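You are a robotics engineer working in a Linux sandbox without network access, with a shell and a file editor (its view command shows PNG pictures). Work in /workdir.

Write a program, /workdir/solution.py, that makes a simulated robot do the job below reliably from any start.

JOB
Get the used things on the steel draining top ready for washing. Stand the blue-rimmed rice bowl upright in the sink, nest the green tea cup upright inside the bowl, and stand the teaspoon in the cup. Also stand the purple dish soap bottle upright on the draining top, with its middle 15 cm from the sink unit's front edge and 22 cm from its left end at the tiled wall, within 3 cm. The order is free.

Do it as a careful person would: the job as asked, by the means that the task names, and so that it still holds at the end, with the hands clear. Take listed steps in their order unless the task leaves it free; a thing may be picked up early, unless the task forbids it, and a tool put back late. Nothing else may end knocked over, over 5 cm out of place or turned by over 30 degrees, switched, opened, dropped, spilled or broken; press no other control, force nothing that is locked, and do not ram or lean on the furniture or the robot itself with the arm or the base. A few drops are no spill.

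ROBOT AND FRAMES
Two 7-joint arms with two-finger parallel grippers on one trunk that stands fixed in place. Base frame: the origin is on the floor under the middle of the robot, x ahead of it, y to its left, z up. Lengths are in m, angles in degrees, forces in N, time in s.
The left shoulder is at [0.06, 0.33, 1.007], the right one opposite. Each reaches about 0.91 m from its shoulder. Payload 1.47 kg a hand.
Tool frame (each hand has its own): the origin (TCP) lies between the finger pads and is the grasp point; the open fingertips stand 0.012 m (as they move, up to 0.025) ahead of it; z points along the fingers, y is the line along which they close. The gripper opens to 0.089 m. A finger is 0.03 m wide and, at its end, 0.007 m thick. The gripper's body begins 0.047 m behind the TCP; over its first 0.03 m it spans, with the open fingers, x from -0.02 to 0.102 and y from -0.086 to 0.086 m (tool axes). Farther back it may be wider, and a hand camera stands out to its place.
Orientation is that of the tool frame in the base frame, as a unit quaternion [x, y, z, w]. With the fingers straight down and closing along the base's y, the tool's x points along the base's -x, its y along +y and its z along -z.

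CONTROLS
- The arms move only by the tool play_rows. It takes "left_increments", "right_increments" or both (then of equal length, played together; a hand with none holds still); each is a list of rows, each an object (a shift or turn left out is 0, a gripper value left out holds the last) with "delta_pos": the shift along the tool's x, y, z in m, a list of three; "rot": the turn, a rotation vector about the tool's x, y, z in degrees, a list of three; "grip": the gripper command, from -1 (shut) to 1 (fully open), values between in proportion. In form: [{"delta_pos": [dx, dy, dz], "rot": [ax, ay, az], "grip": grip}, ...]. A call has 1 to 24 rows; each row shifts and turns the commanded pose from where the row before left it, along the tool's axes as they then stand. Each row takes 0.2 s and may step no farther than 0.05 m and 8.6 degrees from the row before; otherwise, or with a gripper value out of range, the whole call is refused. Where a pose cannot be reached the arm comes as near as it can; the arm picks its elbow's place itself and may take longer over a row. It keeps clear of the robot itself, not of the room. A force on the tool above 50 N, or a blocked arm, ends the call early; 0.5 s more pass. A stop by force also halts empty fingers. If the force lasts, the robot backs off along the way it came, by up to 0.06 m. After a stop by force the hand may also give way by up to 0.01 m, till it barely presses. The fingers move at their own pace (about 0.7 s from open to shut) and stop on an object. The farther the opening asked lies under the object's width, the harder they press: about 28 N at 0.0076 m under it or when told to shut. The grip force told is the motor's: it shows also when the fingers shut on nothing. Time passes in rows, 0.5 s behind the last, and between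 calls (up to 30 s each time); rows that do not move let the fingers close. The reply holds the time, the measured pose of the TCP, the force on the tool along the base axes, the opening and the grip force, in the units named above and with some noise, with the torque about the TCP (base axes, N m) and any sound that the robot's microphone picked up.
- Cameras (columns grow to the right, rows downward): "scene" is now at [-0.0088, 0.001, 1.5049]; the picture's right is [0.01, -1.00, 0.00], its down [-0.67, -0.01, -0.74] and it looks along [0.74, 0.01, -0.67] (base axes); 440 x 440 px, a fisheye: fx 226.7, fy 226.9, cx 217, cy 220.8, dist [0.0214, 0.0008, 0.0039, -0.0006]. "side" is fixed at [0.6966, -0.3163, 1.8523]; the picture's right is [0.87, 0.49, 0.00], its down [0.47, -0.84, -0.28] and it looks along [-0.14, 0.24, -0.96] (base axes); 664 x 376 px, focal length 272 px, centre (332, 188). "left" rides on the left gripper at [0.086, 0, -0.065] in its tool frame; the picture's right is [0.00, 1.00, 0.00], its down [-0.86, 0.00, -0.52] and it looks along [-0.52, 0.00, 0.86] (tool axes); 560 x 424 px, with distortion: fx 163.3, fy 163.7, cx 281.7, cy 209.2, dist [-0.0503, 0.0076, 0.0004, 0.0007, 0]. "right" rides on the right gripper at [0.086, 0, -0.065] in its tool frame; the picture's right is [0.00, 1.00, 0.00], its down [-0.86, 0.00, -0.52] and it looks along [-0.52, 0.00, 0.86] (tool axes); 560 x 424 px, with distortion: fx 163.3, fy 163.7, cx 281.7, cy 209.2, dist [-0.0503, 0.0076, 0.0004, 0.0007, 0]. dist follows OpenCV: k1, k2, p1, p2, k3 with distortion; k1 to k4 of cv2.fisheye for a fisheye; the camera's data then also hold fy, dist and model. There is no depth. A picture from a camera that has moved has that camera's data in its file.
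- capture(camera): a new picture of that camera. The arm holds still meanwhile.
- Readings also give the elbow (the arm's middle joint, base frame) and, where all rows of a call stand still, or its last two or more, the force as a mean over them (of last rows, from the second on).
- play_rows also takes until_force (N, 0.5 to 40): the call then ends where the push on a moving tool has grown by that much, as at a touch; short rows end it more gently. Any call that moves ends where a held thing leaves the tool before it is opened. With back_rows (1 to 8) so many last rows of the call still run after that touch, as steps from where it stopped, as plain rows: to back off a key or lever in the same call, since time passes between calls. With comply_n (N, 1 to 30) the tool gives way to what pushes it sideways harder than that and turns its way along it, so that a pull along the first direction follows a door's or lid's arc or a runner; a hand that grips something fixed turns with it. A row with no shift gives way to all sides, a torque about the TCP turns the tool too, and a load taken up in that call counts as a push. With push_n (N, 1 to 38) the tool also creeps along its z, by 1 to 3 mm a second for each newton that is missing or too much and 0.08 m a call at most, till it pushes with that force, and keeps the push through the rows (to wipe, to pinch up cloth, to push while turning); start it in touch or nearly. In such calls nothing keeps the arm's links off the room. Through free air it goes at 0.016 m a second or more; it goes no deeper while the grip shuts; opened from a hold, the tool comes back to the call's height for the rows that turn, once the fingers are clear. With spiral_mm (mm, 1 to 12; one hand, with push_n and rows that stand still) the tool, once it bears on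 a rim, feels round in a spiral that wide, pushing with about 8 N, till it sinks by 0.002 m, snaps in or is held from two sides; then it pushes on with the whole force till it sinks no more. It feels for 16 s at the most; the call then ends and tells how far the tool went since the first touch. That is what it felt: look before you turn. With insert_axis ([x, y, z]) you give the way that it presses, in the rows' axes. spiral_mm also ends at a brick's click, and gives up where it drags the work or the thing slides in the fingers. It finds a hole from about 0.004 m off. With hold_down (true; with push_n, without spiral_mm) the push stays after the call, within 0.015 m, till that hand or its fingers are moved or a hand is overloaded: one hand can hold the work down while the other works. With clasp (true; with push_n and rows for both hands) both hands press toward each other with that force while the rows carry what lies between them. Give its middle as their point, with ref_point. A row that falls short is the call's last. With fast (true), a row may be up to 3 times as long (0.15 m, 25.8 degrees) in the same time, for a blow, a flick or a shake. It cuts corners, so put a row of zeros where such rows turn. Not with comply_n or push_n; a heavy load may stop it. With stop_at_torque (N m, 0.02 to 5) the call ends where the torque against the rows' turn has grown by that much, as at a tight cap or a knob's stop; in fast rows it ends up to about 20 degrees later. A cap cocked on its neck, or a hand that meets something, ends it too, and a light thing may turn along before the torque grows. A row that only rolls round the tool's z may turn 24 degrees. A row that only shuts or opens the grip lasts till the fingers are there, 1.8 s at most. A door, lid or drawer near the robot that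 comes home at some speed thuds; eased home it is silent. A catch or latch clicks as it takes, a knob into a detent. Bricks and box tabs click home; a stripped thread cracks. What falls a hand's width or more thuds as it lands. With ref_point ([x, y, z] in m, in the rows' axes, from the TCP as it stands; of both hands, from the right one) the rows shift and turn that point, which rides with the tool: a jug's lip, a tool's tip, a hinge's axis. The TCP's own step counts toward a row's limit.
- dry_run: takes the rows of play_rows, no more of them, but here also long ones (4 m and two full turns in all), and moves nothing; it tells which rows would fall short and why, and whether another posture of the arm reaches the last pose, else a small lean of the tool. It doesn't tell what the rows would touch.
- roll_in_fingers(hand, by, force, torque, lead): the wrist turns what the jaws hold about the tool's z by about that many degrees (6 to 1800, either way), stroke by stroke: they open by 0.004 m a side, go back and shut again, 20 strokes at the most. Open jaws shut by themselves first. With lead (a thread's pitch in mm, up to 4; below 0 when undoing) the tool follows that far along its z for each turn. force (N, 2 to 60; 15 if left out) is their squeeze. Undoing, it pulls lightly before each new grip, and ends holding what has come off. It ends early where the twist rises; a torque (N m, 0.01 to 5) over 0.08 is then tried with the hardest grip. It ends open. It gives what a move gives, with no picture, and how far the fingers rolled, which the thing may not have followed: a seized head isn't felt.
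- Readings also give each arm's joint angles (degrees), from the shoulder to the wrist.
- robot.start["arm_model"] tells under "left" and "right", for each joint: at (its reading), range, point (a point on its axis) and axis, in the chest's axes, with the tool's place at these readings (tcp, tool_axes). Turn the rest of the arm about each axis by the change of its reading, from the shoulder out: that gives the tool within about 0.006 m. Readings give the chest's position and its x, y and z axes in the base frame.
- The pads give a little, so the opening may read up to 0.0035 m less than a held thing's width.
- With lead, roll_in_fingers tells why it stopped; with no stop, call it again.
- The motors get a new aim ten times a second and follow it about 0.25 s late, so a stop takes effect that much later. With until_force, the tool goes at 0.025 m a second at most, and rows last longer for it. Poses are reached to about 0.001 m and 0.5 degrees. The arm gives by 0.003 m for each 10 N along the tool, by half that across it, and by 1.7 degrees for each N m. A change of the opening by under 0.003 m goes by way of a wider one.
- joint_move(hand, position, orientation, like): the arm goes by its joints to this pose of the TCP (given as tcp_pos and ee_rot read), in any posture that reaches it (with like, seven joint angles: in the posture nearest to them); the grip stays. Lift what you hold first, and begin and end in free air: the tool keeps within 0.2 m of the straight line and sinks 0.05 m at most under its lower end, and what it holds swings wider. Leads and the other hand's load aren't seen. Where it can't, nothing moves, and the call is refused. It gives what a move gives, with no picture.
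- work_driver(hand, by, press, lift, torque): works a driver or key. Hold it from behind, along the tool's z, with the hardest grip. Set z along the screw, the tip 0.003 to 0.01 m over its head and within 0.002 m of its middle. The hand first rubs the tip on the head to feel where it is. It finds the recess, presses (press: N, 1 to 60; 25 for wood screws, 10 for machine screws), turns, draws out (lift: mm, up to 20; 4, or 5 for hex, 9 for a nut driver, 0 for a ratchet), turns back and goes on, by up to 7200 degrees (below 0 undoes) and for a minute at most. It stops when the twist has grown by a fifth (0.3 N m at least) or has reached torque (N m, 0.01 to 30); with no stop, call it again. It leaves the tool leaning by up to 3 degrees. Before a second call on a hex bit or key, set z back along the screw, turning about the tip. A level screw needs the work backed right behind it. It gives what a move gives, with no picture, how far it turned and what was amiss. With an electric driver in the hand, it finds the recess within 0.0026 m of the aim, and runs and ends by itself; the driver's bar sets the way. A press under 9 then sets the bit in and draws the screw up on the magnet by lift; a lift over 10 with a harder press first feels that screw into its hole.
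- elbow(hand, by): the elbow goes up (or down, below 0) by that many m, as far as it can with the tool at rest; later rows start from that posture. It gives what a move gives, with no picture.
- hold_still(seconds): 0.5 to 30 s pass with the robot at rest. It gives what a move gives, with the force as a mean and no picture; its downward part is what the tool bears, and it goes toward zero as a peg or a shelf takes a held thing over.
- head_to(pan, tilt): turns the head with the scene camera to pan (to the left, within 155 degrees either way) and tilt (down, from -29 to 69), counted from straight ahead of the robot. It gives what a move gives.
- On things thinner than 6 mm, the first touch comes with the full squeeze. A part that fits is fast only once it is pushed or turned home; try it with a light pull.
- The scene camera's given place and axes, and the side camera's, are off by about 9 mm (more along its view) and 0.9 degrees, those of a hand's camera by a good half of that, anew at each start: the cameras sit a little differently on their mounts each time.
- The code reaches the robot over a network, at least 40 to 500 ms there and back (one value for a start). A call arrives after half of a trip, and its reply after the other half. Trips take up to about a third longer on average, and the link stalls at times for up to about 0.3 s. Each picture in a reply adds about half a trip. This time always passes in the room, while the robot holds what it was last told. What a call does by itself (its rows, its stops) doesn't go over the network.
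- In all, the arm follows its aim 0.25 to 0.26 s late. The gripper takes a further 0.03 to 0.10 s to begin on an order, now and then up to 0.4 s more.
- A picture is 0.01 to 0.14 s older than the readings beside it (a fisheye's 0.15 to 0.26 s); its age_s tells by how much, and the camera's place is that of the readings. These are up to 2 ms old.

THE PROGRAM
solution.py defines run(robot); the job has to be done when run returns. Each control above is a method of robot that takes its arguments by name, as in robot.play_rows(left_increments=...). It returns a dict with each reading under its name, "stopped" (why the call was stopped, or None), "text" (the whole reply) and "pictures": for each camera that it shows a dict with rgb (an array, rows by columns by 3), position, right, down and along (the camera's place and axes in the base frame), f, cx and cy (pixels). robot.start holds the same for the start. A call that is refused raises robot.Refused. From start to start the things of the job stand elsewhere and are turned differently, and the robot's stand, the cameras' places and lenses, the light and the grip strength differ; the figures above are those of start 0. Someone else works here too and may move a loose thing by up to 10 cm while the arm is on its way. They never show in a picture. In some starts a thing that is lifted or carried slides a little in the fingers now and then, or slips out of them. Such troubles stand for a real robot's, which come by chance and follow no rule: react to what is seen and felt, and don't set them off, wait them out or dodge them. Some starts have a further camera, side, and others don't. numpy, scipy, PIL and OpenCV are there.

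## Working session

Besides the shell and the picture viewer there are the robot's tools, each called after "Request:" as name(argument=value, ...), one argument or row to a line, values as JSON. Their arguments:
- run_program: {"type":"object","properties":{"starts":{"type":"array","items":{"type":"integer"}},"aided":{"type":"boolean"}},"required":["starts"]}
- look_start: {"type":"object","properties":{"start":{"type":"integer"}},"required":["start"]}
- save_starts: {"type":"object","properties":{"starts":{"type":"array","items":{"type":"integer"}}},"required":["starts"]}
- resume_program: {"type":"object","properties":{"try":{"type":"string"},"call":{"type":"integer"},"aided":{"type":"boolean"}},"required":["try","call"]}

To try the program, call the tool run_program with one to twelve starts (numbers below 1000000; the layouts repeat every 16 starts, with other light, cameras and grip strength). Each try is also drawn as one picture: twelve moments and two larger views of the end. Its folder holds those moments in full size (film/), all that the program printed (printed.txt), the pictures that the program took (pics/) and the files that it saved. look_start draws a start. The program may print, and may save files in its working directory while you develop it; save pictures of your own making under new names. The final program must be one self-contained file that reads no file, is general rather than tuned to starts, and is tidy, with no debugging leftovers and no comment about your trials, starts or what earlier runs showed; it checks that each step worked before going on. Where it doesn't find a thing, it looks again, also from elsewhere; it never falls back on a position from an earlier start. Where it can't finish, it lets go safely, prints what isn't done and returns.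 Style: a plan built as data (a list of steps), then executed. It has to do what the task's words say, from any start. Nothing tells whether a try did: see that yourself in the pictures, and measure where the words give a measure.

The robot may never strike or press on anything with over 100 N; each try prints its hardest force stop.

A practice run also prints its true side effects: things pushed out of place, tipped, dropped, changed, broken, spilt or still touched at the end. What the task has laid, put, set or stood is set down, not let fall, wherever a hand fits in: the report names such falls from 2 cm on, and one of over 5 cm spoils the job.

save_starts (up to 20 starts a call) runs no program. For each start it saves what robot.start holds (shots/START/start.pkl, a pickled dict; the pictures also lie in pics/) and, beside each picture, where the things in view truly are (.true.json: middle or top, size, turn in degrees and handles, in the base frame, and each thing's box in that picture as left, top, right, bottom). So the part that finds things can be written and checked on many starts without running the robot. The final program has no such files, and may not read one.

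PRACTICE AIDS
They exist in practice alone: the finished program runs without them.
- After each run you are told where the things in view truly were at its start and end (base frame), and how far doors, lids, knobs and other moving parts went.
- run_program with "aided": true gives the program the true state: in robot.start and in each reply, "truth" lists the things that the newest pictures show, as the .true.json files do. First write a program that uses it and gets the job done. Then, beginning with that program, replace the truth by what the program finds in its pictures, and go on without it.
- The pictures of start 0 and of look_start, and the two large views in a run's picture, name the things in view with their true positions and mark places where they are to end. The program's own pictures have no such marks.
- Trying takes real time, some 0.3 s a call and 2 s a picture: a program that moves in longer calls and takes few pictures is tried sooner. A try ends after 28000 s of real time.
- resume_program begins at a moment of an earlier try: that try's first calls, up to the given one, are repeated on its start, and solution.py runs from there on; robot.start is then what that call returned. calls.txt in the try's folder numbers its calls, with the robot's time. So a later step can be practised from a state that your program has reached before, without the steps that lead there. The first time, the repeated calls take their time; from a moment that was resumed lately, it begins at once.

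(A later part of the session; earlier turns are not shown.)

```bash
cd /workdir && cat src/70_handling.py
```

```text
# ---------------------------------------------------------------- ways to hold each thing

class Grip:
    """The tool's pose in the thing's frame, the fingers' width before and in the hold, and a cost.

    Where the height matters most, the fingertips find it by touch.
    """

    def __init__(self, tool, open_width, width, cost, by_touch=False):
        self.tool, self.in_hand = tool, inverse(tool)
        self.open, self.width, self.cost, self.by_touch = open_width, width, cost, by_touch

    def holds(self, opening):
        return max(0.4 * self.width - 0.001, self.width - 0.011) < opening < self.width + 0.012


def bowl_grips():
    """One finger inside and one outside the rim, along the sloping wall."""
    on_wall = shift([0, BOWL_RIM[0] - 0.002, BOWL_RIM[1]]) @ turn(AHEAD, -24)
    return [Grip(turn(UP, round_by) @ on_wall @ tool_attitude(side, lean) @ shift(0.003 * UP), 0.04, 0.005, abs(lean) / 60)
            for round_by, side, lean in combinations(range(0, 360, 15), (0, 180), (-20, 0, 20)).T]


def cup_grips():
    """Across the outside, near the rim."""
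    return [Grip(shift((0.07 - 0.00012 * abs(lean)) * UP) @ tool_attitude(heading, lean), OPEN, 0.064, abs(lean) / 100)
            for heading, lean in combinations(range(0, 360, 15), (-45, -20, 0, 20, 45, 60)).T]


def bottle_grips():
    """Across the body or, where no finger fits beside that, across the short cap."""
    body = [Grip(shift(height * UP) @ tool_attitude(heading, side * lean) @ shift(-back * UP), width + 0.02, width,
                 abs(lean - 60) / 150 + 8 * (0.128 - height) + 30 * (back - 0.01))
            for heading, side, lean, height, back in combinations(
                range(0, 360, 90), (-1, 1), range(45, 135, 15), (0.128, 0.1, 0.075, 0.05), (0.01, 0.019)).T
            for width in [2 * BOTTLE_HALF[int(heading % 180 == 0)]]]
    cap = [Grip(shift(0.153 * UP) @ tool_attitude(heading, lean) @ shift([0.015 * np.sign(lean), 0, -0.021]),
                0.044, 2 * CAP_RADIUS, 2 + abs(abs(lean) - 60) / 150)
           for heading, lean in combinations(range(0, 360, 15), (-60, 30, 45, 60, 75)).T]
    return body + cap


def spoon_grips():
    """Across the handle, the fingertips on the ground; leant toward the scoop it can be stood up."""
    width = 0.024
    return [Grip(shift(along * AHEAD) @ tool_attitude(heading, lean) @ inverse(lowest_tip(width, lean)), width, 0.008,
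                 abs(lean - 25) / 60 + 10 * (along + 0.035) + heading / 250, by_touch=True)
            for heading, lean, along in combinations((0, 180), (-20, 0, 12, 20, 30, 45), (-0.035, -0.02)).T]


def presses(thing):
    """Shut fingertips on top of a lying thing, best with an edge across it."""
    ends, grips = carry(thing.pose, thing.ends), []
    for share in (0.25, 0.45, 0.65):
        above = ends[0] + share * (ends[1] - ends[0]) + 0.05 * UP
        spot = inverse(thing.pose) @ shift(above - thing.distance(above) * UP)
        for heading, lean, roll in combinations(range(0, 360, 20), (0, 20, 40), (-30, 0, 30)).T:
            tool = spot @ tool_attitude(heading, lean, roll) @ inverse(lowest_tip(0, lean, roll))
            grips.append(Grip(tool, 0, 0, (lean + abs(roll)) / 100 + 0.5 * bool(lean and roll), by_touch=True))
    return grips


def lowest_tip(width, lean, roll=0):
    """The shift from the TCP to the lowest point of the fingertips."""
    return shift([-0.015 * np.sign(lean), (width / 2 + 0.007) * np.sign(roll), fingertip_reach(width)])


GRIPS = {"bowl": bowl_grips, "cup": cup_grips, "bottle": bottle_grips, "spoon": spoon_grips}

# ---------------------------------------------------------------- taking a thing from here to there

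STANDOFF = 0.07                         # from where the fingers go straight in
FIRST_LIFT, LIFT = 0.012, 0.02          # to try the hold, and then to carry
OVER_PLACE, LAST_LOOK = 0.09, 0.015     # heights from which a place is looked at
ON_SURFACE, IN_DISH = 0.025, 0.01       # how far below or above a place its touch may come
MOST_SLIDE = 0.006                      # in the fingers, before a thing is gripped anew

# Poses in which a thing may be set down, what each costs, and what it may touch there.
Places = namedtuple("Places", "poses costs touching")
Route = namedtuple("Route", "stops down cost")
Pick = namedtuple("Pick", "grip posture cost")


def at_height(thing, tools, in_hand, height):
    """The tool poses moved up or down till the thing's lowest point is at that height."""
    return shift((height - thing.lowest(tools @ in_hand))[..., None] * UP) @ tools


def plan_route(arm, joints, thing, in_hand, grip, places):
    """The best way to carry the thing, held in this posture, to one of the places; None if there is none."""
    world = arm.world
    lifting, holding = Bearing(grip.width, NO_LOAD, thing, [SURFACE]), Bearing(grip.width, thing.carried(in_hand), thing)
    setting, leaving = holding._replace(touching=places.touching), Bearing(grip.open, NO_LOAD, thing, places.touching)
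    here, downs = arm.model.forward(joints[None])[0], places.poses @ inverse(in_hand)
    costs = places.costs + apart(here, downs)[1] / 400
    roomy = cheapest(costs, np.minimum(arm.hand_slack(downs, setting), arm.hand_slack(downs, leaving)) > 0, 60)
    reachable = Rehearsal.starting_at(arm, downs[roomy], costs[roomy], setting, joints).index
    usable = list(dict.fromkeys(roomy[reachable]))[:12]
    if not usable:
        return None
    low = thing.lowest(here @ in_hand)
    heights = [low + LIFT, low + OVER_PLACE] + [TOP + LIFT, TOP + OVER_PLACE] * int(low < TOP - OVER_PLACE)
    twists = (0, -80, 80) if apart(here, downs[usable])[1].max() > 120 else (0,)
    choice, height, detour, twist = combinations(usable, heights, (0, 1), twists)
    downs, costs = downs[choice.astype(int)], costs[choice.astype(int)] + 4 * (height - low) + 0.1 * detour
    middle = world.on_unit(carry(here @ in_hand, thing.middle))
    off_walls = np.clip(middle, (0, RIGHT_END + 0.06, 0), (0.43, LEFT_END - 0.08, 2)) - middle
    raised = np.broadcast_to(shift(LIFT * UP) @ here, downs.shape)
    lifted = at_height(thing, shift(world.unit[:3, :3] @ off_walls) @ here, in_hand, height)
    over = at_height(thing, downs, in_hand, np.maximum(height, thing.lowest(downs @ in_hand) + LIFT))
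    via = blend(lifted, over, 0.3)
    via[twist != 0, :3, :3] = (turn(UP, twist) @ lifted)[twist != 0, :3, :3]
    forward = np.minimum(0.17 - world.on_unit(via[:, :3, 3])[:, 0], 0) * detour
    via = at_height(thing, shift(forward[:, None] * world.unit[:3, 0]) @ via, in_hand, height)
    rehearsal = Rehearsal.going_on(arm, joints, costs + np.abs(twist) / 400)
    rehearsal.leg(raised, lifting).leg(lifted, lifting).leg(via, holding).leg(over, holding)
    rehearsal.leg(downs, setting).leg(downs @ shift(-STANDOFF * UP), leaving)
    routes = (Route([raised[k], lifted[k], via[k], over[k]], downs[k], cost + awkwardness(end))
              for k, _, end, cost in rehearsal)
    return min(routes, key=lambda route: route.cost, default=None)


def tools_for(thing, grips):
    return thing.pose @ np.array([grip.tool for grip in grips])


def approaches(arm, thing, grips, most):
    """A rehearsal of the fingers coming to the thing, for the best of these grips; they are equally wide open."""
    tools = tools_for(thing, grips)
    costs = np.array([grip.cost for grip in grips]) + arm.world.random.uniform(0, 0.05, len(grips))
    bearing = Bearing(grips[0].open, touching=[SURFACE, thing.name])
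    slack = np.where(tools[:, 2, 2] < 0, arm.hand_slack(tools, bearing), -1)
    usable = cheapest(costs + np.exp(-np.maximum(slack, 0) / 0.008), slack > 0, most)
    rehearsal = Rehearsal.starting_at(arm, tools[usable] @ shift(-STANDOFF * UP), costs[usable], Bearing(bearing.width))
    rehearsal.index = usable[rehearsal.index]
    return rehearsal.leg(tools, bearing)


def plan_pick(arm, thing, places):
    """The best way to grip the thing so that it can be taken to the places; without a grip if there is none."""
    every_grip, options = GRIPS[thing.name](), []
    for width in {grip.open for grip in every_grip}:
        grips = [grip for grip in every_grip if grip.open == width]
        lifted = shift(FIRST_LIFT * UP) @ tools_for(thing, grips)
        ways = approaches(arm, thing, grips, 90).leg(lifted, Bearing(grips[0].width, NO_LOAD, thing, [SURFACE]))
        options += [(grips[way.index], way) for way in ways]
    picks, tried = [], []
    for grip, (_, start, end, cost) in sorted(options, key=lambda pair: pair[1].cost):
        if len(picks) < 4 and len(tried) < 30 and not any(
                grip is other and np.abs(end - joints).max() < 0.6 for other, joints in tried):
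            tried.append((grip, end))
            route = plan_route(arm, end, thing, grip.in_hand, grip, places)
            if route:
                picks.append(Pick(grip, start, cost + route.cost))
    return min(picks, key=lambda pick: pick.cost, default=Pick(None, None, np.inf))


def roomier_shifts(world, thing):
    """Level shifts that leave a lying thing on its ground with more room above it, the best first."""
    heading, length = combinations(range(0, 360, 30), (0.04, 0.07, 0.1))
    shifts = shift((turn(UP, heading)[:, :3, 0] * length[:, None]))
    ends = carry(np.concatenate([[np.eye(4)], shifts]) @ thing.pose, thing.ends)
    above = ends[:, :, None] + np.outer((0.1, 0.2, 0.3), UP)
    room = np.minimum(world.slack(above, 0, 0, Bearing(0, carried=thing)), 0.1).mean((1, 2))
    below = world.on_unit(ends[1:]) * [1, 1, 0] + (thing.lowest(thing.pose) - 0.03) * UP
    borne = (surface_distance(below) < -0.02) & (np.linalg.norm((below - DRAIN)[..., :2], axis=-1) > DRAIN_RADIUS)
    clear = np.min([world.room_for(thing, blend(np.eye(4), shifts, share) @ thing.pose) for share in (0.4, 0.7, 1)], 0)
    return shifts[cheapest(0.03 * length - room[1:], borne.all(1) & (clear > 0) & (room[1:] > room[0] + 0.003), 12)]


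def spots_on_top(world, thing):
    """Places on the draining top to set a thing down, upright or as it lay, and take it anew; best pointing left."""
    rests = np.array([np.eye(4)] + [rest for rest in [thing.rest_near(thing.pose)] if tilt_of(rest) > 0])
    rests[:, :2, 3] -= carry(rests, thing.middle[None])[:, 0, :2]
    x, y, yaw, lying = combinations((0.09, 0.15, 0.21), (0.25, 0.31, 0.38), range(0, 360, 30), range(len(rests)))
    costs = 4 * np.hypot(x - 0.17, y - 0.28) + 1.5 * (1 - np.sin(np.radians(yaw))) + lying
    spots = world.unit @ shift(np.column_stack([x, y, 0 * x + TOP])) @ turn(UP, yaw)
    return Places(spots @ rests[lying.astype(int)], costs, [SURFACE])


def reach_for(arm, thing, grip, posture):
    """Bring the fingers to the thing, looking again on the way; tells whether they got there."""
    arm.set_width(grip.open)
    arm.travel(posture)
    look_before_taking(arm, thing)
    target = thing.pose @ grip.tool
    bearing = Bearing(grip.open, touching=[SURFACE, thing.name])
    Rehearsal.going_on(arm, arm.joints, np.zeros(1)).leg(target[None], bearing).best(f"the {thing.name}")
    arm.follow(target @ shift(-STANDOFF * UP), pace=CAREFUL)
    if grip.by_touch:
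        arm.feel(shift(0.004 * UP) @ target)
        return arm.feel(shift(-0.005 * UP) @ target, step=0.001) and apart(arm.tool, target)[0] < 0.006
    arm.feel(target)
    return apart(arm.tool, target)[0] < 0.004 and arm.world.bears_out(arm.world.picture(arm), thing)


def pick_up(arm, thing, pick):
    """Bring the open fingers round the thing and shut them."""
    grip = pick.grip
    if not (reach_for(arm, thing, grip, pick.posture) and grip.holds(arm.set_width(grip.width + 0.004, 0))):
        let_go(arm, thing, grip.open)
        raise Trouble(f"the fingers did not get hold of the {thing.name}")
    arm.held, arm.grip = thing, grip
    arm.in_hand = grip.in_hand if grip.by_touch else inverse(arm.tool) @ thing.pose


def draw_out(arm, thing):
    """Press on a lying thing and draw it to where it has more room; tells whether there was a way to."""
    grips = presses(thing)
    pressing, tools = approaches(arm, thing, grips, 60), tools_for(thing, grips)
    for move in roomier_shifts(arm.world, thing):
        for way in copy.copy(pressing).leg(move @ tools, Bearing(0, NO_LOAD, thing, [SURFACE])):
            if reach_for(arm, thing, grips[way.index], way.start):
                start, poses = arm.tool, [blend(arm.aim, move @ arm.aim, share) for share in np.linspace(0, 1, 20)]
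                arm.trace(poses, push_n=5, insert_axis=(-start[2, :3]).tolist())
                arm.aim, thing.pose = arm.tool, shift(difference(start, arm.tool)[0] * [1, 1, 0]) @ thing.pose
            let_go(arm, thing, 0)
            return True
    return False


def look_before_taking(arm, thing):
    """Make sure, with the hand just before it, that the thing is still about where the grip was planned."""
    world, before, view = arm.world, thing.pose, arm.world.picture(arm)
    if not (world.study(view, thing) or world.bears_out(view, thing)):
        raise Moved(f"the {thing.name} is not to be seen where it was")
    if thing is not world.spoon:
        alike = thing.pose @ turn(UP, np.arange(0, 360, 180 if thing is world.bottle else 1))
        thing.pose = alike[np.argmin(apart(alike, before)[1])]
    distance, angle = apart(before, thing.pose)
    if distance > 0.012 or angle > 15:
        raise Moved(f"the {thing.name} is not where it was")


def let_go(arm, thing, width):
    """Open the fingers and draw them back from the thing."""
    if arm.held:
        thing.pose = arm.tool @ arm.in_hand
    thing.doubt, arm.held = np.inf, None
    arm.set_width(min(arm.reading("opening") + 0.008, width), width)
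    back = -arm.aim[:3, 2]
    ways = np.array([far * way for far in (STANDOFF, STANDOFF / 2) for way in (back, unit(back + UP), UP)])
    bearing = Bearing(width, NO_LOAD, thing, [SURFACE, *arm.world.things])
    for way in Rehearsal.going_on(arm, arm.joints, 2.0 * np.arange(len(ways))).leg(shift(ways) @ arm.aim, bearing):
        arm.follow(shift(ways[way.index]) @ arm.aim, pace=CAREFUL)
        break


def try_hold(arm):
    """Lift the held thing a little and look at it; if it has slid in the fingers, put it back."""
    thing, before = arm.held, arm.in_hand
    arm.follow(shift(FIRST_LIFT * UP) @ arm.aim, pace=SLOW)
    arm.world.check_hold(arm)
    sunk = (arm.tool - arm.tool @ arm.in_hand @ inverse(before))[2, 3]
    if sunk > MOST_SLIDE and arm.feel(shift(-FIRST_LIFT * UP) @ arm.aim, force=2.5, step=0.002):
        let_go(arm, thing, arm.grip.open)
        raise Trouble(f"the {thing.name} has slid in the fingers")


def set_down(arm, places_now):
    """Carry what the hand holds to one of its places, lower it till it touches, and let it go."""
    thing = arm.held
    try_hold(arm)
    places = places_now()
    route = plan_route(arm, arm.joints, thing, arm.in_hand, arm.grip, places)
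    if route is None:
        raise NoRoute(f"no clear way to carry the {thing.name}")
    arm.follow(*route.stops, pace=CAREFUL)
    if arm.aim[2, 3] > route.down[2, 3] + OVER_PLACE + 0.01:
        arm.follow(shift(OVER_PLACE * UP) @ route.down, pace=CAREFUL)
    down, touched = line_up(arm, places_now, route.down), False
    if arm.aim[2, 3] > down[2, 3] + LAST_LOOK + 0.01:
        touched = arm.feel(shift(LAST_LOOK * UP) @ down)
        down = down if touched else line_up(arm, places_now, down)
    leeway = ON_SURFACE if SURFACE in places.touching else IN_DISH
    touched = touched or arm.feel(shift(-leeway * UP) @ down, force=2.5, step=0.002)
    dbg("   touch", touched, round(arm.tool[2, 3] - down[2, 3], 4))
    if arm.tool[2, 3] > down[2, 3] + leeway:
        raise Trouble(f"the {thing.name} met something above its place")
    let_go(arm, thing, arm.grip.open)


def set_aside(arm):
    """Set the held thing on a free spot of the top; where no straight way leads there, first go by the joints."""
    spots = spots_on_top(arm.world, arm.held)
    try:
        set_down(arm, lambda: spots)
    except NoRoute:
        arm.go_to_one_of(shift(OVER_PLACE * UP) @ spots.poses @ inverse(arm.in_hand), spots.costs, "a free spot")
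        raise


def set_down_here(arm):
    """Lower the held thing onto whatever lies below it."""
    if not arm.feel(at_height(arm.held, arm.aim, arm.in_hand, SINK_FLOOR - ON_SURFACE)):
        raise Trouble(f"there is nothing under the {arm.held.name}")
    let_go(arm, arm.held, arm.grip.open)


def line_up(arm, places_now, planned):
    """Look at the held thing and its place and bring it right above that; tells the tool's pose down there."""
    arm.world.check_hold(arm)
    downs = places_now().poses @ inverse(arm.in_hand)
    distance, angle = apart(planned, downs)
    nearest = np.argmin(distance + angle / 500)
    if distance[nearest] > 0.025 or angle[nearest] > 20:
        raise Moved(f"the {arm.held.name} is not above its place")
    down = downs[nearest]
    arm.follow(shift(max(arm.aim[2, 3] - down[2, 3], LAST_LOOK) * UP) @ down, pace=SLOW)
    return down
```

```bash
cd /workdir && cat src/40_view.py src/45_finding.py
```

```text
# ---------------------------------------------------------------- pictures

CAMERA_MOUNT = shift([0.086, 0, -0.065]) @ turn(LEFT, -31.1) @ turn(UP, 90)


class View:
    """One picture, split into brightness and tint, and the place it was taken from."""

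    def __init__(self, picture, arm=None):
        self.arm, self.fisheye = arm, picture.get("model") == "fisheye"
        self.focal, self.dist = picture["f"], np.array(picture["dist"], float)
        self.lens = np.array([[self.focal, 0, picture["cx"]], [0, picture["fy"], picture["cy"]], [0, 0, 1]])
        axes = np.transpose([picture["right"], picture["down"], picture["along"]])
        self.given = pose(Rotation.from_matrix(axes).as_matrix(), picture["position"])
        rgb = picture["rgb"].astype(np.float32)
        grey = rgb.mean(-1, keepdims=True)
        plain = (grey[..., 0] > 45) & (grey[..., 0] < 200)
        rgb /= np.median((rgb / (grey + 1))[plain], axis=0)
        grey = rgb.mean(-1, keepdims=True)
        self.brightness = np.log(grey[..., 0] + 15)
        self.detail = self.brightness - cv2.GaussianBlur(self.brightness, None, 3.5)
        self.tint = cv2.GaussianBlur((rgb - grey) / (grey + 30), None, 0.5)
        self.warmth = self.tint @ np.float32([1.2, 0, -1.2])
        self.size = np.array(grey.shape[1::-1])
        self.hidden = np.zeros(grey.shape[:2], np.uint8)
        if arm:
            self.tool, self.opening = self.given @ inverse(CAMERA_MOUNT), arm.reading("opening")
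            self.hide(carry(self.tool, hand_shape(self.opening)))

    @property
    def place(self):
        """The camera's pose, with what has been learnt of how it sits on its mount."""
        return self.given @ self.arm.camera_error if self.arm else self.given

    def project(self, points):
        """Pixels of base-frame points; those behind the camera fall far outside."""
        x, y, z = np.moveaxis(carry(inverse(self.place), points), -1, 0)
        k = self.dist
        if self.fisheye:
            angle = np.arctan2(np.hypot(x, y), z)
            scale = angle * np.polyval([*k[::-1], 1], angle ** 2) / (np.hypot(x, y) + 1e-9)
            x, y = x * scale, y * scale
        else:
            depth = np.maximum(z, np.hypot(x, y) / 3 + 1e-9)
            x, y = x / depth, y / depth
            square = x * x + y * y
            scale = np.polyval([k[4], k[1], k[0], 1], square) + 2 * (k[2] * y + k[3] * x)
            x, y = x * scale + k[3] * square, y * scale + k[2] * square
        return np.stack([x, y], -1) * np.diag(self.lens)[:2] + self.lens[:2, 2]

    def rays(self, pixels):
        """Unit directions, in the camera's axes, of pixels."""
        pixels = np.asarray(pixels, float).reshape(-1, 1, 2)
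        if self.fisheye:
            flat = cv2.fisheye.undistortPoints(pixels, self.lens, self.dist)
        else:
            flat = cv2.undistortPointsIter(pixels, self.lens, self.dist, None, None, (cv2.TERM_CRITERIA_COUNT, 25, 0))
        return unit(np.column_stack([flat[:, 0], np.ones(len(flat))]))

    def hide(self, solids):
        """Leave out what convex solids, each given by its corners, cover in the picture."""
        self.hidden = self.hidden.copy()
        for corners in solids:
            if carry(inverse(self.place), corners)[:, 2].max() > 0:
                hull = cv2.convexHull(np.rint(self.project(corners)).astype(np.int32))
                cv2.fillConvexPoly(self.hidden, hull, 1)
                cv2.polylines(self.hidden, [hull], True, 1, 5)
        return self

    def sample(self, layer, pixels, outside=np.nan):
        where = np.moveaxis(pixels[..., ::-1], -1, 0)
        return ndimage.map_coordinates(layer, where, order=1, cval=outside, output=np.float32)

    def read(self, layer, points):
        """A layer's values at base-frame points; NaN where the picture does not show them."""
        pixels = self.project(points)
        return np.where(self.shows(pixels), self.sample(layer, pixels), np.nan)

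    def shows(self, pixels):
        """Which pixels lie well inside the picture and are not hidden."""
        inside = ((pixels > 2) & (pixels < self.size - 3)).all(-1)
        return inside & (self.sample(self.hidden, pixels, 1) == 0)

    def coloured(self, colour):
        """A layer that is about 1 or more where the picture has this colour, and 0 where it is grey."""
        return np.maximum(self.tint @ np.float32(colour), -0.3)

    def meets_level(self, ray, height):
        """Where a ray of the camera crosses a height."""
        direction = self.place[:3, :3] @ ray
        return self.place[:3, 3] + direction * (height - self.place[2, 3]) / min(direction[2], -0.02)


def hand_shape(opening):
    """The parts of the gripper that its camera sees, as the corners of convex solids in the tool frame."""
    side, depth = finger_pivot(opening)
    pad = opening / 2

    def joined(near, far):
        return np.vstack([corners_of((-x, x), ys, (z,)) for x, ys, z in (near, far)])

    half = np.array([joined((.016, (pad, pad + .013), depth + .03), (.016, (pad, pad + .007), depth + .061)),
                     joined((.016, (pad + .004, side + .012), depth), (.016, (pad, pad + .013), depth + .03)),
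                     joined((.016, (.01, .06), -.07), (.016, (pad + .004, side + .012), depth)),
                     joined((.04, (0, .06), -.085), (.021, (0, .045), -.046))])
    return np.concatenate([half, half * [1, -1, 1]])


# ---------------------------------------------------------------- finding by edges

PITCH = 0.002           # of the grids on which a level is searched
LEAST_TINT = 0.3        # how strong a colour must be to count
PIXEL_WEIGHT = 0.3      # of one point of an outline, whose errors are not its own alone


def best_of(score, poses):
    """The pose that scores highest, and its score."""
    scores = np.concatenate([score(poses[first:first + 2000]) for first in range(0, len(poses), 2000)])
    return poses[np.argmax(scores)], scores.max()


def around(start, steps, reach=1):
    """A grid of poses about the start: steps along and about its axes, so many to either side."""
    reach = np.broadcast_to(reach, 6) * (np.asarray(steps) > 0)
    return start @ nudge(combinations(*[np.arange(-n, n + 1) for n in reach]).T * steps)


def climb(score, start, steps, rounds=3):
    """Improve a pose in ever smaller steps; tells it and its score."""
    for k in range(3 * rounds):
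        start, value = best_of(score, around(start, np.divide(steps, 2 ** (k // 3))))
    return start, value


def flattened(view, layer, corner, shape, height):
    """A layer of the picture as it lies on a level grid."""
    return view.read(layer, carry(corner, np.dstack([*np.indices(shape) * PITCH, np.full(shape, height)])))


def summits(scores, most):
    """Rows and columns of the highest peaks."""
    cells = np.argwhere((scores == ndimage.maximum_filter(scores, 7)) & (scores > 0))
    return cells[np.argsort(-scores[tuple(cells.T)])[:most]]


def contrast(view, layer, poses, high, low, full):
    """For each pose, how much higher a layer is at some of its points than at their partners: -1 to 1."""
    gap = view.read(layer, carry(poses, high)) - view.read(layer, carry(poses, low))
    return np.nan_to_num(np.tanh(gap / full)).mean(-1)


# A fingertip's outline from its pad's front middle: both ends of an edge, and the way out across it.
FINGER_EDGES = [
    ((.015, .0075, -.036), (.015, .0074, -.019), (0, 1, 0)), ((.015, .0066, -.014), (.015, .0067, -.003), (0, 1, 0)),
    ((.014, .0055, -.0013), (.014, .002, -.0013), (0, 0, 1)), ((.011, 0, -.001), (-.013, 0, -.001), (0, -1, 0)),
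    ((-.015, -.0001, -.004), (-.015, -.0003, -.034), (0, -1, 0)),
]


def camera_error(views):
    """How a hand's camera sits off its mount, from where its pictures show the dark fingertips."""
    edge = np.vstack([np.linspace(start, end, 6) for start, end, _ in FINGER_EDGES])
    out = np.repeat([way for _, _, way in FINGER_EDGES], 6, axis=0)

    def score(errors, gap):
        total = 0
        for view in views:
            tip = edge + [0, view.opening / 2, fingertip_reach(view.opening)]
            tools = view.place @ inverse(CAMERA_MOUNT @ errors)
            grey = np.exp(view.brightness)
            outer, inner = (view.sample(grey, view.project(carry(tools, np.vstack([side, side * [1, -1, 1]]))))
                            for side in (tip + gap * out, tip - gap * out))
            total += np.nan_to_num(np.tanh((outer - inner) / 40)).mean(-1)
        return total / len(views)

    rough, _ = best_of(lambda errors: score(errors, 0.002), around(np.eye(4), [0.002] * 3 + [0] * 3, 8))
    return climb(lambda errors: score(errors, 0.0008), rough, [0.0008] * 3 + [0, 0, 0.4])[0]


def unit_score(views, poses, gap):
    """How well the pictures show the warm-tinted sink and sealing strips, the dark drain and the front edge there."""
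    inner, outer = (rounded(circle(0.111 + side, TOP, 40), (0.0956, 0.189)) + [*SINK_MIDDLE, 0] for side in (-gap, gap))
    strips = corners_of(np.linspace(0.03, 0.3, 8), (LEFT_END + 0.001, RIGHT_END + 0.001), [TOP])
    beside = strips - np.sign(strips) * (0.005 + gap) * LEFT
    floor, drain = (circle(DRAIN_RADIUS + side, 0, 20) + DRAIN for side in (gap, -gap))
    edge, before = (corners_of([side], np.linspace(-0.45, 0.45, 24), [TOP]) for side in (gap, -gap))
    features = [(0.35, "warmth", inner, outer, 0.06), (0.15, "warmth", strips, beside, 0.08),
                (0.25, "brightness", floor, drain, 0.5), (0.25, "brightness", edge, before, 0.4)]
    return sum(weight * contrast(view, getattr(view, layer), poses, *feature)
               for weight, layer, *feature in features for view in views) / len(views)


def find_unit(views, near=None):
    """The sink unit's pose and how sure that is."""
    if near is None:
        grid = around(shift(0.35 * AHEAD), [0.02, 0.02, 0, 0, 0, 3], [11, 6, 0, 0, 0, 3])
        near, _ = best_of(lambda poses: unit_score(views, poses, 0.016), grid)
    grid = around(near, [0.005, 0.005, 0, 0, 0, 1], [6, 5, 0, 0, 0, 3])
    near, _ = best_of(lambda poses: unit_score(views, poses, 0.007), grid)
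    return climb(lambda poses: unit_score(views, poses, 0.005), near, [0.002, 0.002, 0, 0, 0, 0.4], 2)


def spoon_outline():
    """Points round the spoon and their outward normals, in five parts: sides of handle and scoop, and ends."""
    def scoop(angle):
        return np.column_stack([SCOOP_MIDDLE + 0.021 * np.cos(angle), 0.014 * np.sin(angle), 0.0075 + 0 * angle,
                                unit(np.column_stack([2 * np.cos(angle), 3 * np.sin(angle), 0 * angle]))])

    handle = np.linspace((-0.06, 0.005, 0.0014, *LEFT), (0.017, 0.0024, 0.0056, *LEFT), 12)
    end = np.linspace((-0.0635, -0.003, 0.001, *-AHEAD), (-0.0635, 0.003, 0.001, *-AHEAD), 4)
    sides = [part * np.tile([1, side, 1], 2) for part in (handle, scoop(np.linspace(0.7, 2.55, 12))) for side in (1, -1)]
    return np.hsplit(np.vstack(sides + [scoop(np.linspace(-0.55, 0.55, 8)), end]), 2)


SPOON_EDGE, SPOON_OUT = spoon_outline()


def edge_agreement(view, layer, points, outward, along):
    """How clearly a layer falls outward across an edge at these points: -1 to 1, NaN where hidden."""
    pixels = view.project(points)
    tangent = unit(view.project(points + 0.001 * along) - pixels + 1e-9)
    normal = tangent[..., ::-1] * [1, -1]
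    normal *= np.sign(((view.project(points + 0.001 * outward) - pixels) * normal).sum(-1, keepdims=True))
    gap = 0.8 + 0.0007 * view.focal / np.linalg.norm(points - view.place[:3, 3], axis=-1, keepdims=True)
    fall, drift = (view.sample(layer, pixels - gap * way) - view.sample(layer, pixels + gap * way)
                   for way in (normal, tangent))
    clearness = np.maximum(fall ** 2 - drift ** 2, 0) / (fall ** 2 + drift ** 2 + 0.05 ** 2)
    return np.where(view.shows(pixels), np.sign(fall) * clearness, np.nan)


def spoon_edges(view, poses):
    """For each pose and point of the spoon's outline, how clear an edge the picture shows there: 0 to 1."""
    outward = SPOON_OUT @ np.swapaxes(poses[:, :3, :3], 1, 2)
    along = np.cross(poses[:, None, :3, 2], outward)
    agreement = edge_agreement(view, view.detail, carry(poses, SPOON_EDGE), outward, along)
    return np.maximum(agreement, -0.5 * agreement)


def mean_shown(values, least):
    """The mean of what is not hidden; with fewer than the least number of values, the missing count as 0."""
    return np.nansum(values, -1) / np.maximum(np.isfinite(values).sum(-1), least)


def spoon_score(view, poses):
    """For each pose, how well the picture shows every part of the spoon there: 0 to 1."""
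    parts = mean_shown(spoon_edges(view, poses).reshape(len(poses), 5, -1), 8)
    return np.maximum(parts, 0.02).prod(-1) ** 0.2


def spoon_in_fingers(view, start):
    """The held spoon's pose, which may have slid or swung from the start, and how well the picture shows it."""
    pads = view.tool @ shift((fingertip_reach(view.opening) - 0.004) * UP)

    def score(frames):
        distance, angle = apart(pads, frames)
        return mean_shown(spoon_edges(view, frames @ inverse(pads) @ start), 30) - 5 * distance - angle / 150

    rough, _ = best_of(score, around(pads, [0.002, 0.0015, 0.002, 0, 2, 0], [6, 1, 4, 0, 14, 0]))
    found, value = climb(score, rough, [0.001, 0.001, 0.001, 1, 1, 1], 2)
    return found @ inverse(pads) @ start, value


def standing_spoon(view, cup):
    """The spoon's likeliest pose leaning in the cup, by its pale handle, and how well the picture shows that."""
    turned, out, aside, width = combinations(range(0, 360, 3), np.arange(-4, 3) * 0.004, (-0.008, 0, 0.008), (1, 0.5))
    tips = np.column_stack([out, aside, 0 * out + CUP_FLOOR])
    down = unit(tips - [CUP_RIM[0] - 0.005, 0, CUP_RIM[1]])
    side = unit(np.cross(UP, down))
    poses = cup @ turn(UP, turned) @ pose(np.stack([down, side, np.cross(down, side)], -1), tips) @ shift(-SPOON_TIP)
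    handle = carry(poses, SPOON_EDGE[:9] * [1, 0, 1])
    along = poses[:, None, :3, 0]
    across = np.cross(along, unit(handle - view.place[:3, 3]))
    paleness = view.brightness - 3 * np.abs(view.warmth)
    sides = [edge_agreement(view, paleness, handle + way * width[:, None, None] * SPOON_EDGE[:9, 1:2], way, along)
             for way in (unit(across), -unit(across))]
    scores = np.nan_to_num(np.minimum(*sides)).mean(-1) * (np.linalg.norm(across[:, 4], axis=-1) > 0.25)
    return poses[np.argmax(scores)], scores.max()


def lying_spoons(view, corner, free):
    """Likely poses of the spoon lying on a level: free marks the cells of a grid where it may."""
    flat = flattened(view, view.detail, corner, free.shape, 0.005)
    slope = np.nan_to_num(np.gradient(flat, axis=0) + 1j * np.gradient(flat, axis=1))
    slope /= np.hypot(np.abs(slope), 0.03)
    layers = np.float32([slope.real, slope.imag, (slope ** 2).real, (slope ** 2).imag])
    half, yaws, scores = int(0.07 / PITCH), np.arange(0, 360, 6), []
    for frame in turn(UP, yaws):
        rows, columns = np.rint(carry(frame, SPOON_EDGE)[:, :2] / PITCH).astype(int).T + half
        out = carry(frame, SPOON_OUT) @ [1, 1j, 0]
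        kernels = np.zeros((4, 2 * half + 1, 2 * half + 1), np.float32)
        kernels[:, rows, columns] = -out.real / 2, -out.imag / 2, (out ** 2).real, (out ** 2).imag
        scores.append(sum(cv2.filter2D(layer, -1, kernel) for layer, kernel in zip(layers, kernels)) * free)
    yaw = yaws[np.argmax(scores, axis=0)]
    return [corner @ shift([row * PITCH, column * PITCH, 0]) @ turn(UP, yaw[row, column])
            for row, column in summits(np.max(scores, axis=0), 8)]


# ---------------------------------------------------------------- finding by colour

def silhouette(points):
    """Corner rays of the cone from the origin round the points, and the outward normal before each."""
    rays = unit(points)
    middle = unit(rays.mean(0))
    right = unit(np.cross(middle, [0.3, 0.9, 0.1]))
    flat = rays @ np.transpose([right, np.cross(middle, right)]) / np.maximum(rays @ middle, 0.02)[:, None]
    corners = rays[cv2.convexHull(flat.astype(np.float32), returnPoints=False)[:, 0]]
    normals = unit(np.cross(corners, np.roll(corners, 1, 0)) + 1e-15)
    return corners, normals * -np.sign(normals @ middle)[:, None]


def outline_matches(view, thing, place, reach):
    """Rays to the thing's real outline within reach (pixels) of where it would run there, and the share so met."""
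    hull = carry(inverse(view.place) @ place, thing.look.hull)
    corners, normals = silhouette(hull)
    before = np.roll(corners, 1, 0)
    lengths = np.linalg.norm(corners - before, axis=1)
    marks = np.linspace(0, lengths.sum(), 80, endpoint=False)
    side = np.searchsorted(np.cumsum(lengths), marks, side="right")
    share = (np.cumsum(lengths)[side] - marks) / lengths[side]
    rays = unit(corners[side] + (before - corners)[side] * share[:, None])
    millimetre = 0.001 * view.focal / np.linalg.norm(hull.mean(0))
    gap, reach = int(4 + 3 * millimetre), int(2 * (reach + 0.7 * millimetre))
    steps = np.arange(-reach - 2 * gap, reach + 2 * gap + 1)
    probes = rays[:, None] + normals[side, None] * steps[:, None] / (2 * view.focal)
    values = view.read(view.coloured(thing.look.colour), carry(view.place, probes))
    values = ndimage.convolve1d(values, np.hanning(gap // 2 * 2 + 1) / (gap // 2), axis=1)
    response = sum(weight * np.roll(values, k * gap, 1) for k, weight in zip((1, 0, -1), thing.look.profile))
    peaks = (response > np.maximum(np.roll(response, 1, 1), np.roll(response, -1, 1))) & (response > LEAST_TINT)
    merit = np.where(peaks & (np.abs(steps) <= reach), response * (1 - 0.4 * np.abs(steps) / reach), 0)
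    met = np.flatnonzero(merit.max(1) > 0)
    shown = np.isfinite(response[:, len(steps) // 2]).sum()
    return unit(probes[met, merit.argmax(1)[met]]), min(len(met) / max(shown, 32), 1)


def fit_outline(view, thing, start, freedom, pivot=None, gates=(12, 5, 2.5)):
    """Fit the thing to its coloured outline; tells its pose and the share of the outline that matches.

    freedom is how far it may well lie off along and about the axes of pivot (the base's, at its middle).
    """
    pivot = shift(carry(start, thing.middle)) if pivot is None else pivot
    spread = np.diag(freedom)[np.asarray(freedom) > 0]
    values, to_camera, in_pivot = np.zeros(len(spread)), inverse(view.place), inverse(pivot) @ start

    def placed(values):
        return pivot @ nudge(values @ spread) @ in_pivot

    def misfit(values, rays):
        normals = silhouette(carry(to_camera @ placed(values), thing.look.hull))[1]
        return np.concatenate([(rays @ normals.T).max(1) * view.focal * PIXEL_WEIGHT, values])

    for gate in gates:
        rays, _ = outline_matches(view, thing, placed(values), gate)
        if len(rays) < 12:
            return start, 0.0
        values = least_squares(misfit, values + 1e-3, args=(rays,), loss="soft_l1", f_scale=gate / 20,
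                               diff_step=1e-3, max_nfev=10).x
    return placed(values), outline_matches(view, thing, placed(values), 1)[1]


def coloured_in_fingers(view, thing, start):
    """The held thing's pose, which may have slid down or swung from the start, and how well the picture shows it."""
    across = view.tool[:3, 1]
    level = unit(np.cross(across, UP))
    pads, fits = pose(np.transpose([level, across, np.cross(level, across)]), view.tool[:3, 3]), []
    for slide, swing in itertools.product((0, 0.012), (0, -15, 15)):
        guess = pads @ shift(-slide * UP) @ turn(LEFT, swing) @ inverse(pads) @ start
        found, match = fit_outline(view, thing, guess, thing.play, pads)
        fits.append((found, match - 4 * slide - np.arccos(min(found[:3, 2] @ start[:3, 2], 1))))
        if fits[-1][1] > 0.85:
            break
    return max(fits, key=lambda fit: fit[1])


def standing_dishes(view, dish, corner, free):
    """Likely poses of the dish upright on a level: free marks the cells of a grid where it may stand."""
    radius, _, height = dish.look.hull[0]
    flat = np.tanh(np.nan_to_num(flattened(view, view.coloured(dish.look.colour), corner, free.shape, height)))
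    half = int(radius / PITCH) + 5
    off_rim = np.hypot(*(np.indices((2 * half + 1,) * 2) - half)) - radius / PITCH
    kernel = (1 - (off_rim / 1.5) ** 2) * np.exp(-(off_rim / 1.5) ** 2 / 2)
    scores = cv2.filter2D(flat, -1, kernel) * free
    return [corner @ shift([row * PITCH, column * PITCH, 0]) for row, column in summits(scores, 2)]


def cap_foremost(view, bottle):
    """A lying bottle's pose or that end for end, whichever has its cap where the picture shows one."""
    poses = np.array([bottle, bottle @ shift(BODY_HEIGHT * UP) @ turn(bottle[2, :3], 180)])
    heights = np.linspace(0.153, 0.186, 12)
    cap, along = carry(poses, np.outer(heights, UP)), poses[:, None, :3, 2]
    across = unit(np.cross(along, cap - view.place[:3, 3]))
    radii = np.where(heights < 0.17, CAP_RADIUS, SPOUT_RADIUS)[:, None]
    edges = np.hstack([edge_agreement(view, view.detail, cap + way * radii, way, along) for way in (across, -across)])
    return poses[np.argmax(np.nan_to_num(np.maximum(edges, -0.5 * edges), nan=0.15).mean(-1))]


def patch_middles(view, colour):
    """Rays to the middles of the largest patches of a colour."""
    mask = cv2.morphologyEx(np.uint8(view.coloured(colour) > 2 * LEAST_TINT), cv2.MORPH_CLOSE, np.ones((7, 7)))
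    _, _, sizes, middles = cv2.connectedComponentsWithStats(mask * (view.hidden == 0))
    return [view.rays(middles[k])[0] for k in 1 + np.argsort(-sizes[1:, -1])[:2] if sizes[k, -1] > 60]
```

```bash
cd /workdir && cat exp/rec.py exp/replay.py exp/mkresume.py show.sh mk.sh; cat /tmp/e14.py; ls; ls tries 2>/dev/null | tail -20
```

```text
import pickle as _pickle, traceback as _tb, time as _time
_F=open('dbg.txt','w'); _S={}
_NAMES={'bowl':'used rice bowl','cup':'tea cup','spoon':'teaspoon','bottle':'dish soap bottle'}
def dbg(*a):
    r=_S.get('r'); print('[%3d %6.1f]'%(len(r.log)-1,r.t),*a,file=_F,flush=True)
def _r(v,n=4): return np.round(np.asarray(v,float),n).tolist()
def _pd(T): return '%s h%d t%d'%(_r(T[:3,3]),heading_of(T[:3,0]),round(tilt_of(T)))
class _Rec:
    def __init__(s,r): s._r=r; s.log=[('start',{},r.start)]; s.start=r.start; s.Refused=r.Refused; s.t=0; s.truth={}; s.marks=[]
    def __getattr__(s,n):
        f=getattr(s._r,n)
        def g(**k):
            try: o=f(**k)
            except s.Refused as e: dbg('REFUSED',n,e); raise
            s.log.append((n,k,o)); s.t=o.get('t',s.t)
            if n=='capture':
                tr=o.get('truth') or []
                s.truth={t['name']:t for t in (tr['things'] if isinstance(tr,dict) else tr)}
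            if o.get('stopped') and 'by as much' not in o['stopped']: dbg('  stopped:',o['stopped'][:160])
            for l in o['text'].split('\n'):
                if any(w in l for w in ('leant','sound','heard','thud','left the','slid')): dbg('  !!',l[:160])
            return o
        return g
def _tr(th):
    t=_S['r'].truth.get(_NAMES[th.name])
    if not t or th.pose is None: return ''
    mid={'bowl':.0305,'cup':.039,'bottle':.0945,'spoon':.003}[th.name]
    return 'err %s true yaw %s tilt %s'%(_r(1000*(carry(th.pose,[0,0,mid])-t['centre']),1),t['yaw'],t['tilt'])
def _wrap(owner,name,after):
    f=owner[name] if isinstance(owner,dict) else getattr(owner,name)
    def g(*a,**k):
        t=_time.process_time()
        try: o=f(*a,**k)
        except Trouble as e: dbg(name,'TROUBLE',type(e).__name__,e); raise
        after(o,_time.process_time()-t,*a,**k); return o
    if isinstance(owner,dict): owner[name]=g
    else: setattr(owner,name,g)
def _a_study(o,t,w,v,wanted=None):
    _S['r'].marks.append((len(_S['r'].log)-1,w.unit,{n:(None if x.pose is None else x.pose.copy()) for n,x in w.things.items()},{n:a.camera_error for n,a in w.arms.items()}))
    _S['w']=w
    dbg('study',wanted and wanted.name,o,'%.1fs'%t)
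    for n,x in w.things.items():
        if x.pose is not None and x.pose is not _S.get(n): dbg('     ',n,_pd(x.pose),'d%.1f'%(1000*x.doubt),_tr(x))
        _S[n]=x.pose
_wrap(World,'study',_a_study)
_wrap(World,'check_hold',lambda o,t,w,a: dbg('hold',a.held.name,'%.2f'%o,'open',a.reading('opening'),'in grip',_r(1000*difference(inverse(a.grip.in_hand),inverse(a.in_hand))[0],1),_r(np.degrees(difference(inverse(a.grip.in_hand),inverse(a.in_hand))[1]),1)))
_wrap(Arm,'set_width',lambda o,t,a,*w: dbg('width',_r(w),'->',o,a.reading('grasp_force'),a.reading('contact_force')))
_wrap(Arm,'feel',lambda o,t,a,T,**k: dbg('feel',o,'left',_r(1000*difference(a.tool,T)[0],1),a.reading('contact_force')))
_wrap(Arm,'trace',lambda *a,**k: None)
_G=globals()
_wrap(_G,'plan_pick',lambda o,t,a,th,P: dbg('plan_pick',a.name,th.name,'%.1fs'%t,o.grip and ('grip %.2f all %.2f w %.3f'%(o[0].cost,o.cost,o[0].width),_pd(th.pose@o[0].tool),_r(np.degrees(o[1]),0))))
_wrap(_G,'find_unit',lambda o,t,*a: dbg('unit',_pd(o[0]),'yaw %.2f'%heading_of(o[0][:3,0]),'%.2f %.1fs'%(o[1],t)))
_wrap(_G,'carry_out',lambda o,t,w,st: dbg('=====',st.aim,o))
for _n in ('pick_up','set_down','draw_out'): _wrap(_G,_n,lambda o,t,*a,_n=_n: dbg(_n,'ok',o))
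_f0=World.view_from
def _vf(arm,pic):
    v=_f0(arm,pic); w=arm.world
    _S['r'].marks.append((len(_S['r'].log)-1,w.unit,{n:(None if x.pose is None else x.pose.copy()) for n,x in w.things.items()},{n:a.camera_error for n,a in w.arms.items()})); return v
World.view_from=staticmethod(_vf)
_run=run
def run(robot):
    r=_S['r']=_Rec(robot)
    try: _run(r)
    except BaseException: dbg(_tb.format_exc()); raise
    finally:
        dbg('END'); _pickle.dump(r.log,open('log.pkl','wb')); _pickle.dump(r.marks,open('marks.pkl','wb'))
exec(open('/workdir/dev.py').read())
def world_at(run,i):
    L=load(run)
    class R:
        class Refused(Exception): pass
        start=L[0][2]
    w=World(R())
    for n,k,o in L[1:i+1]: w.readings.update(o)
    m=[m for m in marks(run) if m[0]<=i][-1]
    w.unit=m[1]; w.surveyed=True
    for n,t in w.things.items(): t.pose=m[2][n]
    for n,a in w.arms.items(): a.camera_error=m[3][n]; a.aim=a.tool
    return w
# usage: mkresume.py RUN CALL body.py  -> solution.py that rebuilds the world as it was at that call and runs body(world)
exec(open('/workdir/dev.py').read())
run,i,body=sys.argv[1],int(sys.argv[2]),sys.argv[3]
L=load(run); st=dict(L[0][2])
for n,k,o in L[1:i+1]: st.update(o)
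st={k:v for k,v in st.items() if k not in('pictures','truth','text')}
m=[m for m in marks(run) if m[0]<=i][-1]
src=''.join(open(f).read() for f in sorted(glob.glob('/workdir/src/*.py')))+open('/workdir/exp/rec.py').read()
src+='\n_START=%r\n_STATE=%r\n'%(json.loads(json.dumps(st,default=lambda a:np.asarray(a).tolist())),(m[1].tolist(),{n:P.tolist() for n,P in m[2].items() if P is not None},{n:E.tolist() for n,E in m[3].items()}))
src+=open('/workdir/exp/drag1.py').read()+open(body).read()+'\ndef _run(r): body(_main(r))\n'
open('/workdir/solution.py','w').write(src)
#!/bin/sh
# short log of a run: show.sh N [pattern]
cat /workdir/runs/$(printf %03d ${1%_*})_start${1#*_}/dbg.txt | grep -E "${2:-TROUBLE|=====|hold|touch|!!|stopped|plan_pick|REFUSED|Error|END|unit}" | grep -v "changed by as much" | cut -c1-${3:-170}
#!/bin/sh
cd /workdir; cat src/*.py exp/rec.py $1 > solution.py; python -m py_compile solution.py
exec(open('/workdir/exp/offline.py').read().split("if __name__")[0])
for s in map(int,sys.argv[1:]):
    bad=0; t=time.time()
    for seed in range(6):
        w=mk(s); w.surveyed=False; w.random=np.random.default_rng(seed); w.picture=lambda a: None
        for th in w.things.values(): th.pose=None
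        l,r=w.arms.values()
        e=[a.slack(a.joints[None],a.bearing)[0] for a in (l,r)]
        try:
            w.look_at(r,carry(w.unit,(0.22,-0.25,0.78)),WIDE_LOOK); park(r)
            for spot in ((0.22,-0.03,0.78),(0.18,0.3,TOP)): w.look_at(l,carry(w.unit,spot),WIDE_LOOK)
        except Trouble as x: bad+=1; print(s,seed,x)
    print(s,'unit %.3f'%w.unit[0,3],'start slack',[(round(x.min(),3),int(x.argmin())) for x in e],'bad',bad,'%.0fs'%(time.time()-t),flush=True)
__pycache__
cal6.pkl
caps.txt
carve.py
carve2.py
dev.py
exp
hullview.py
kin.py
mk.sh
pics
runs
shots
show.sh
solution.py
src
src_v10
src_v8
src_v9
start0
tools.py
```

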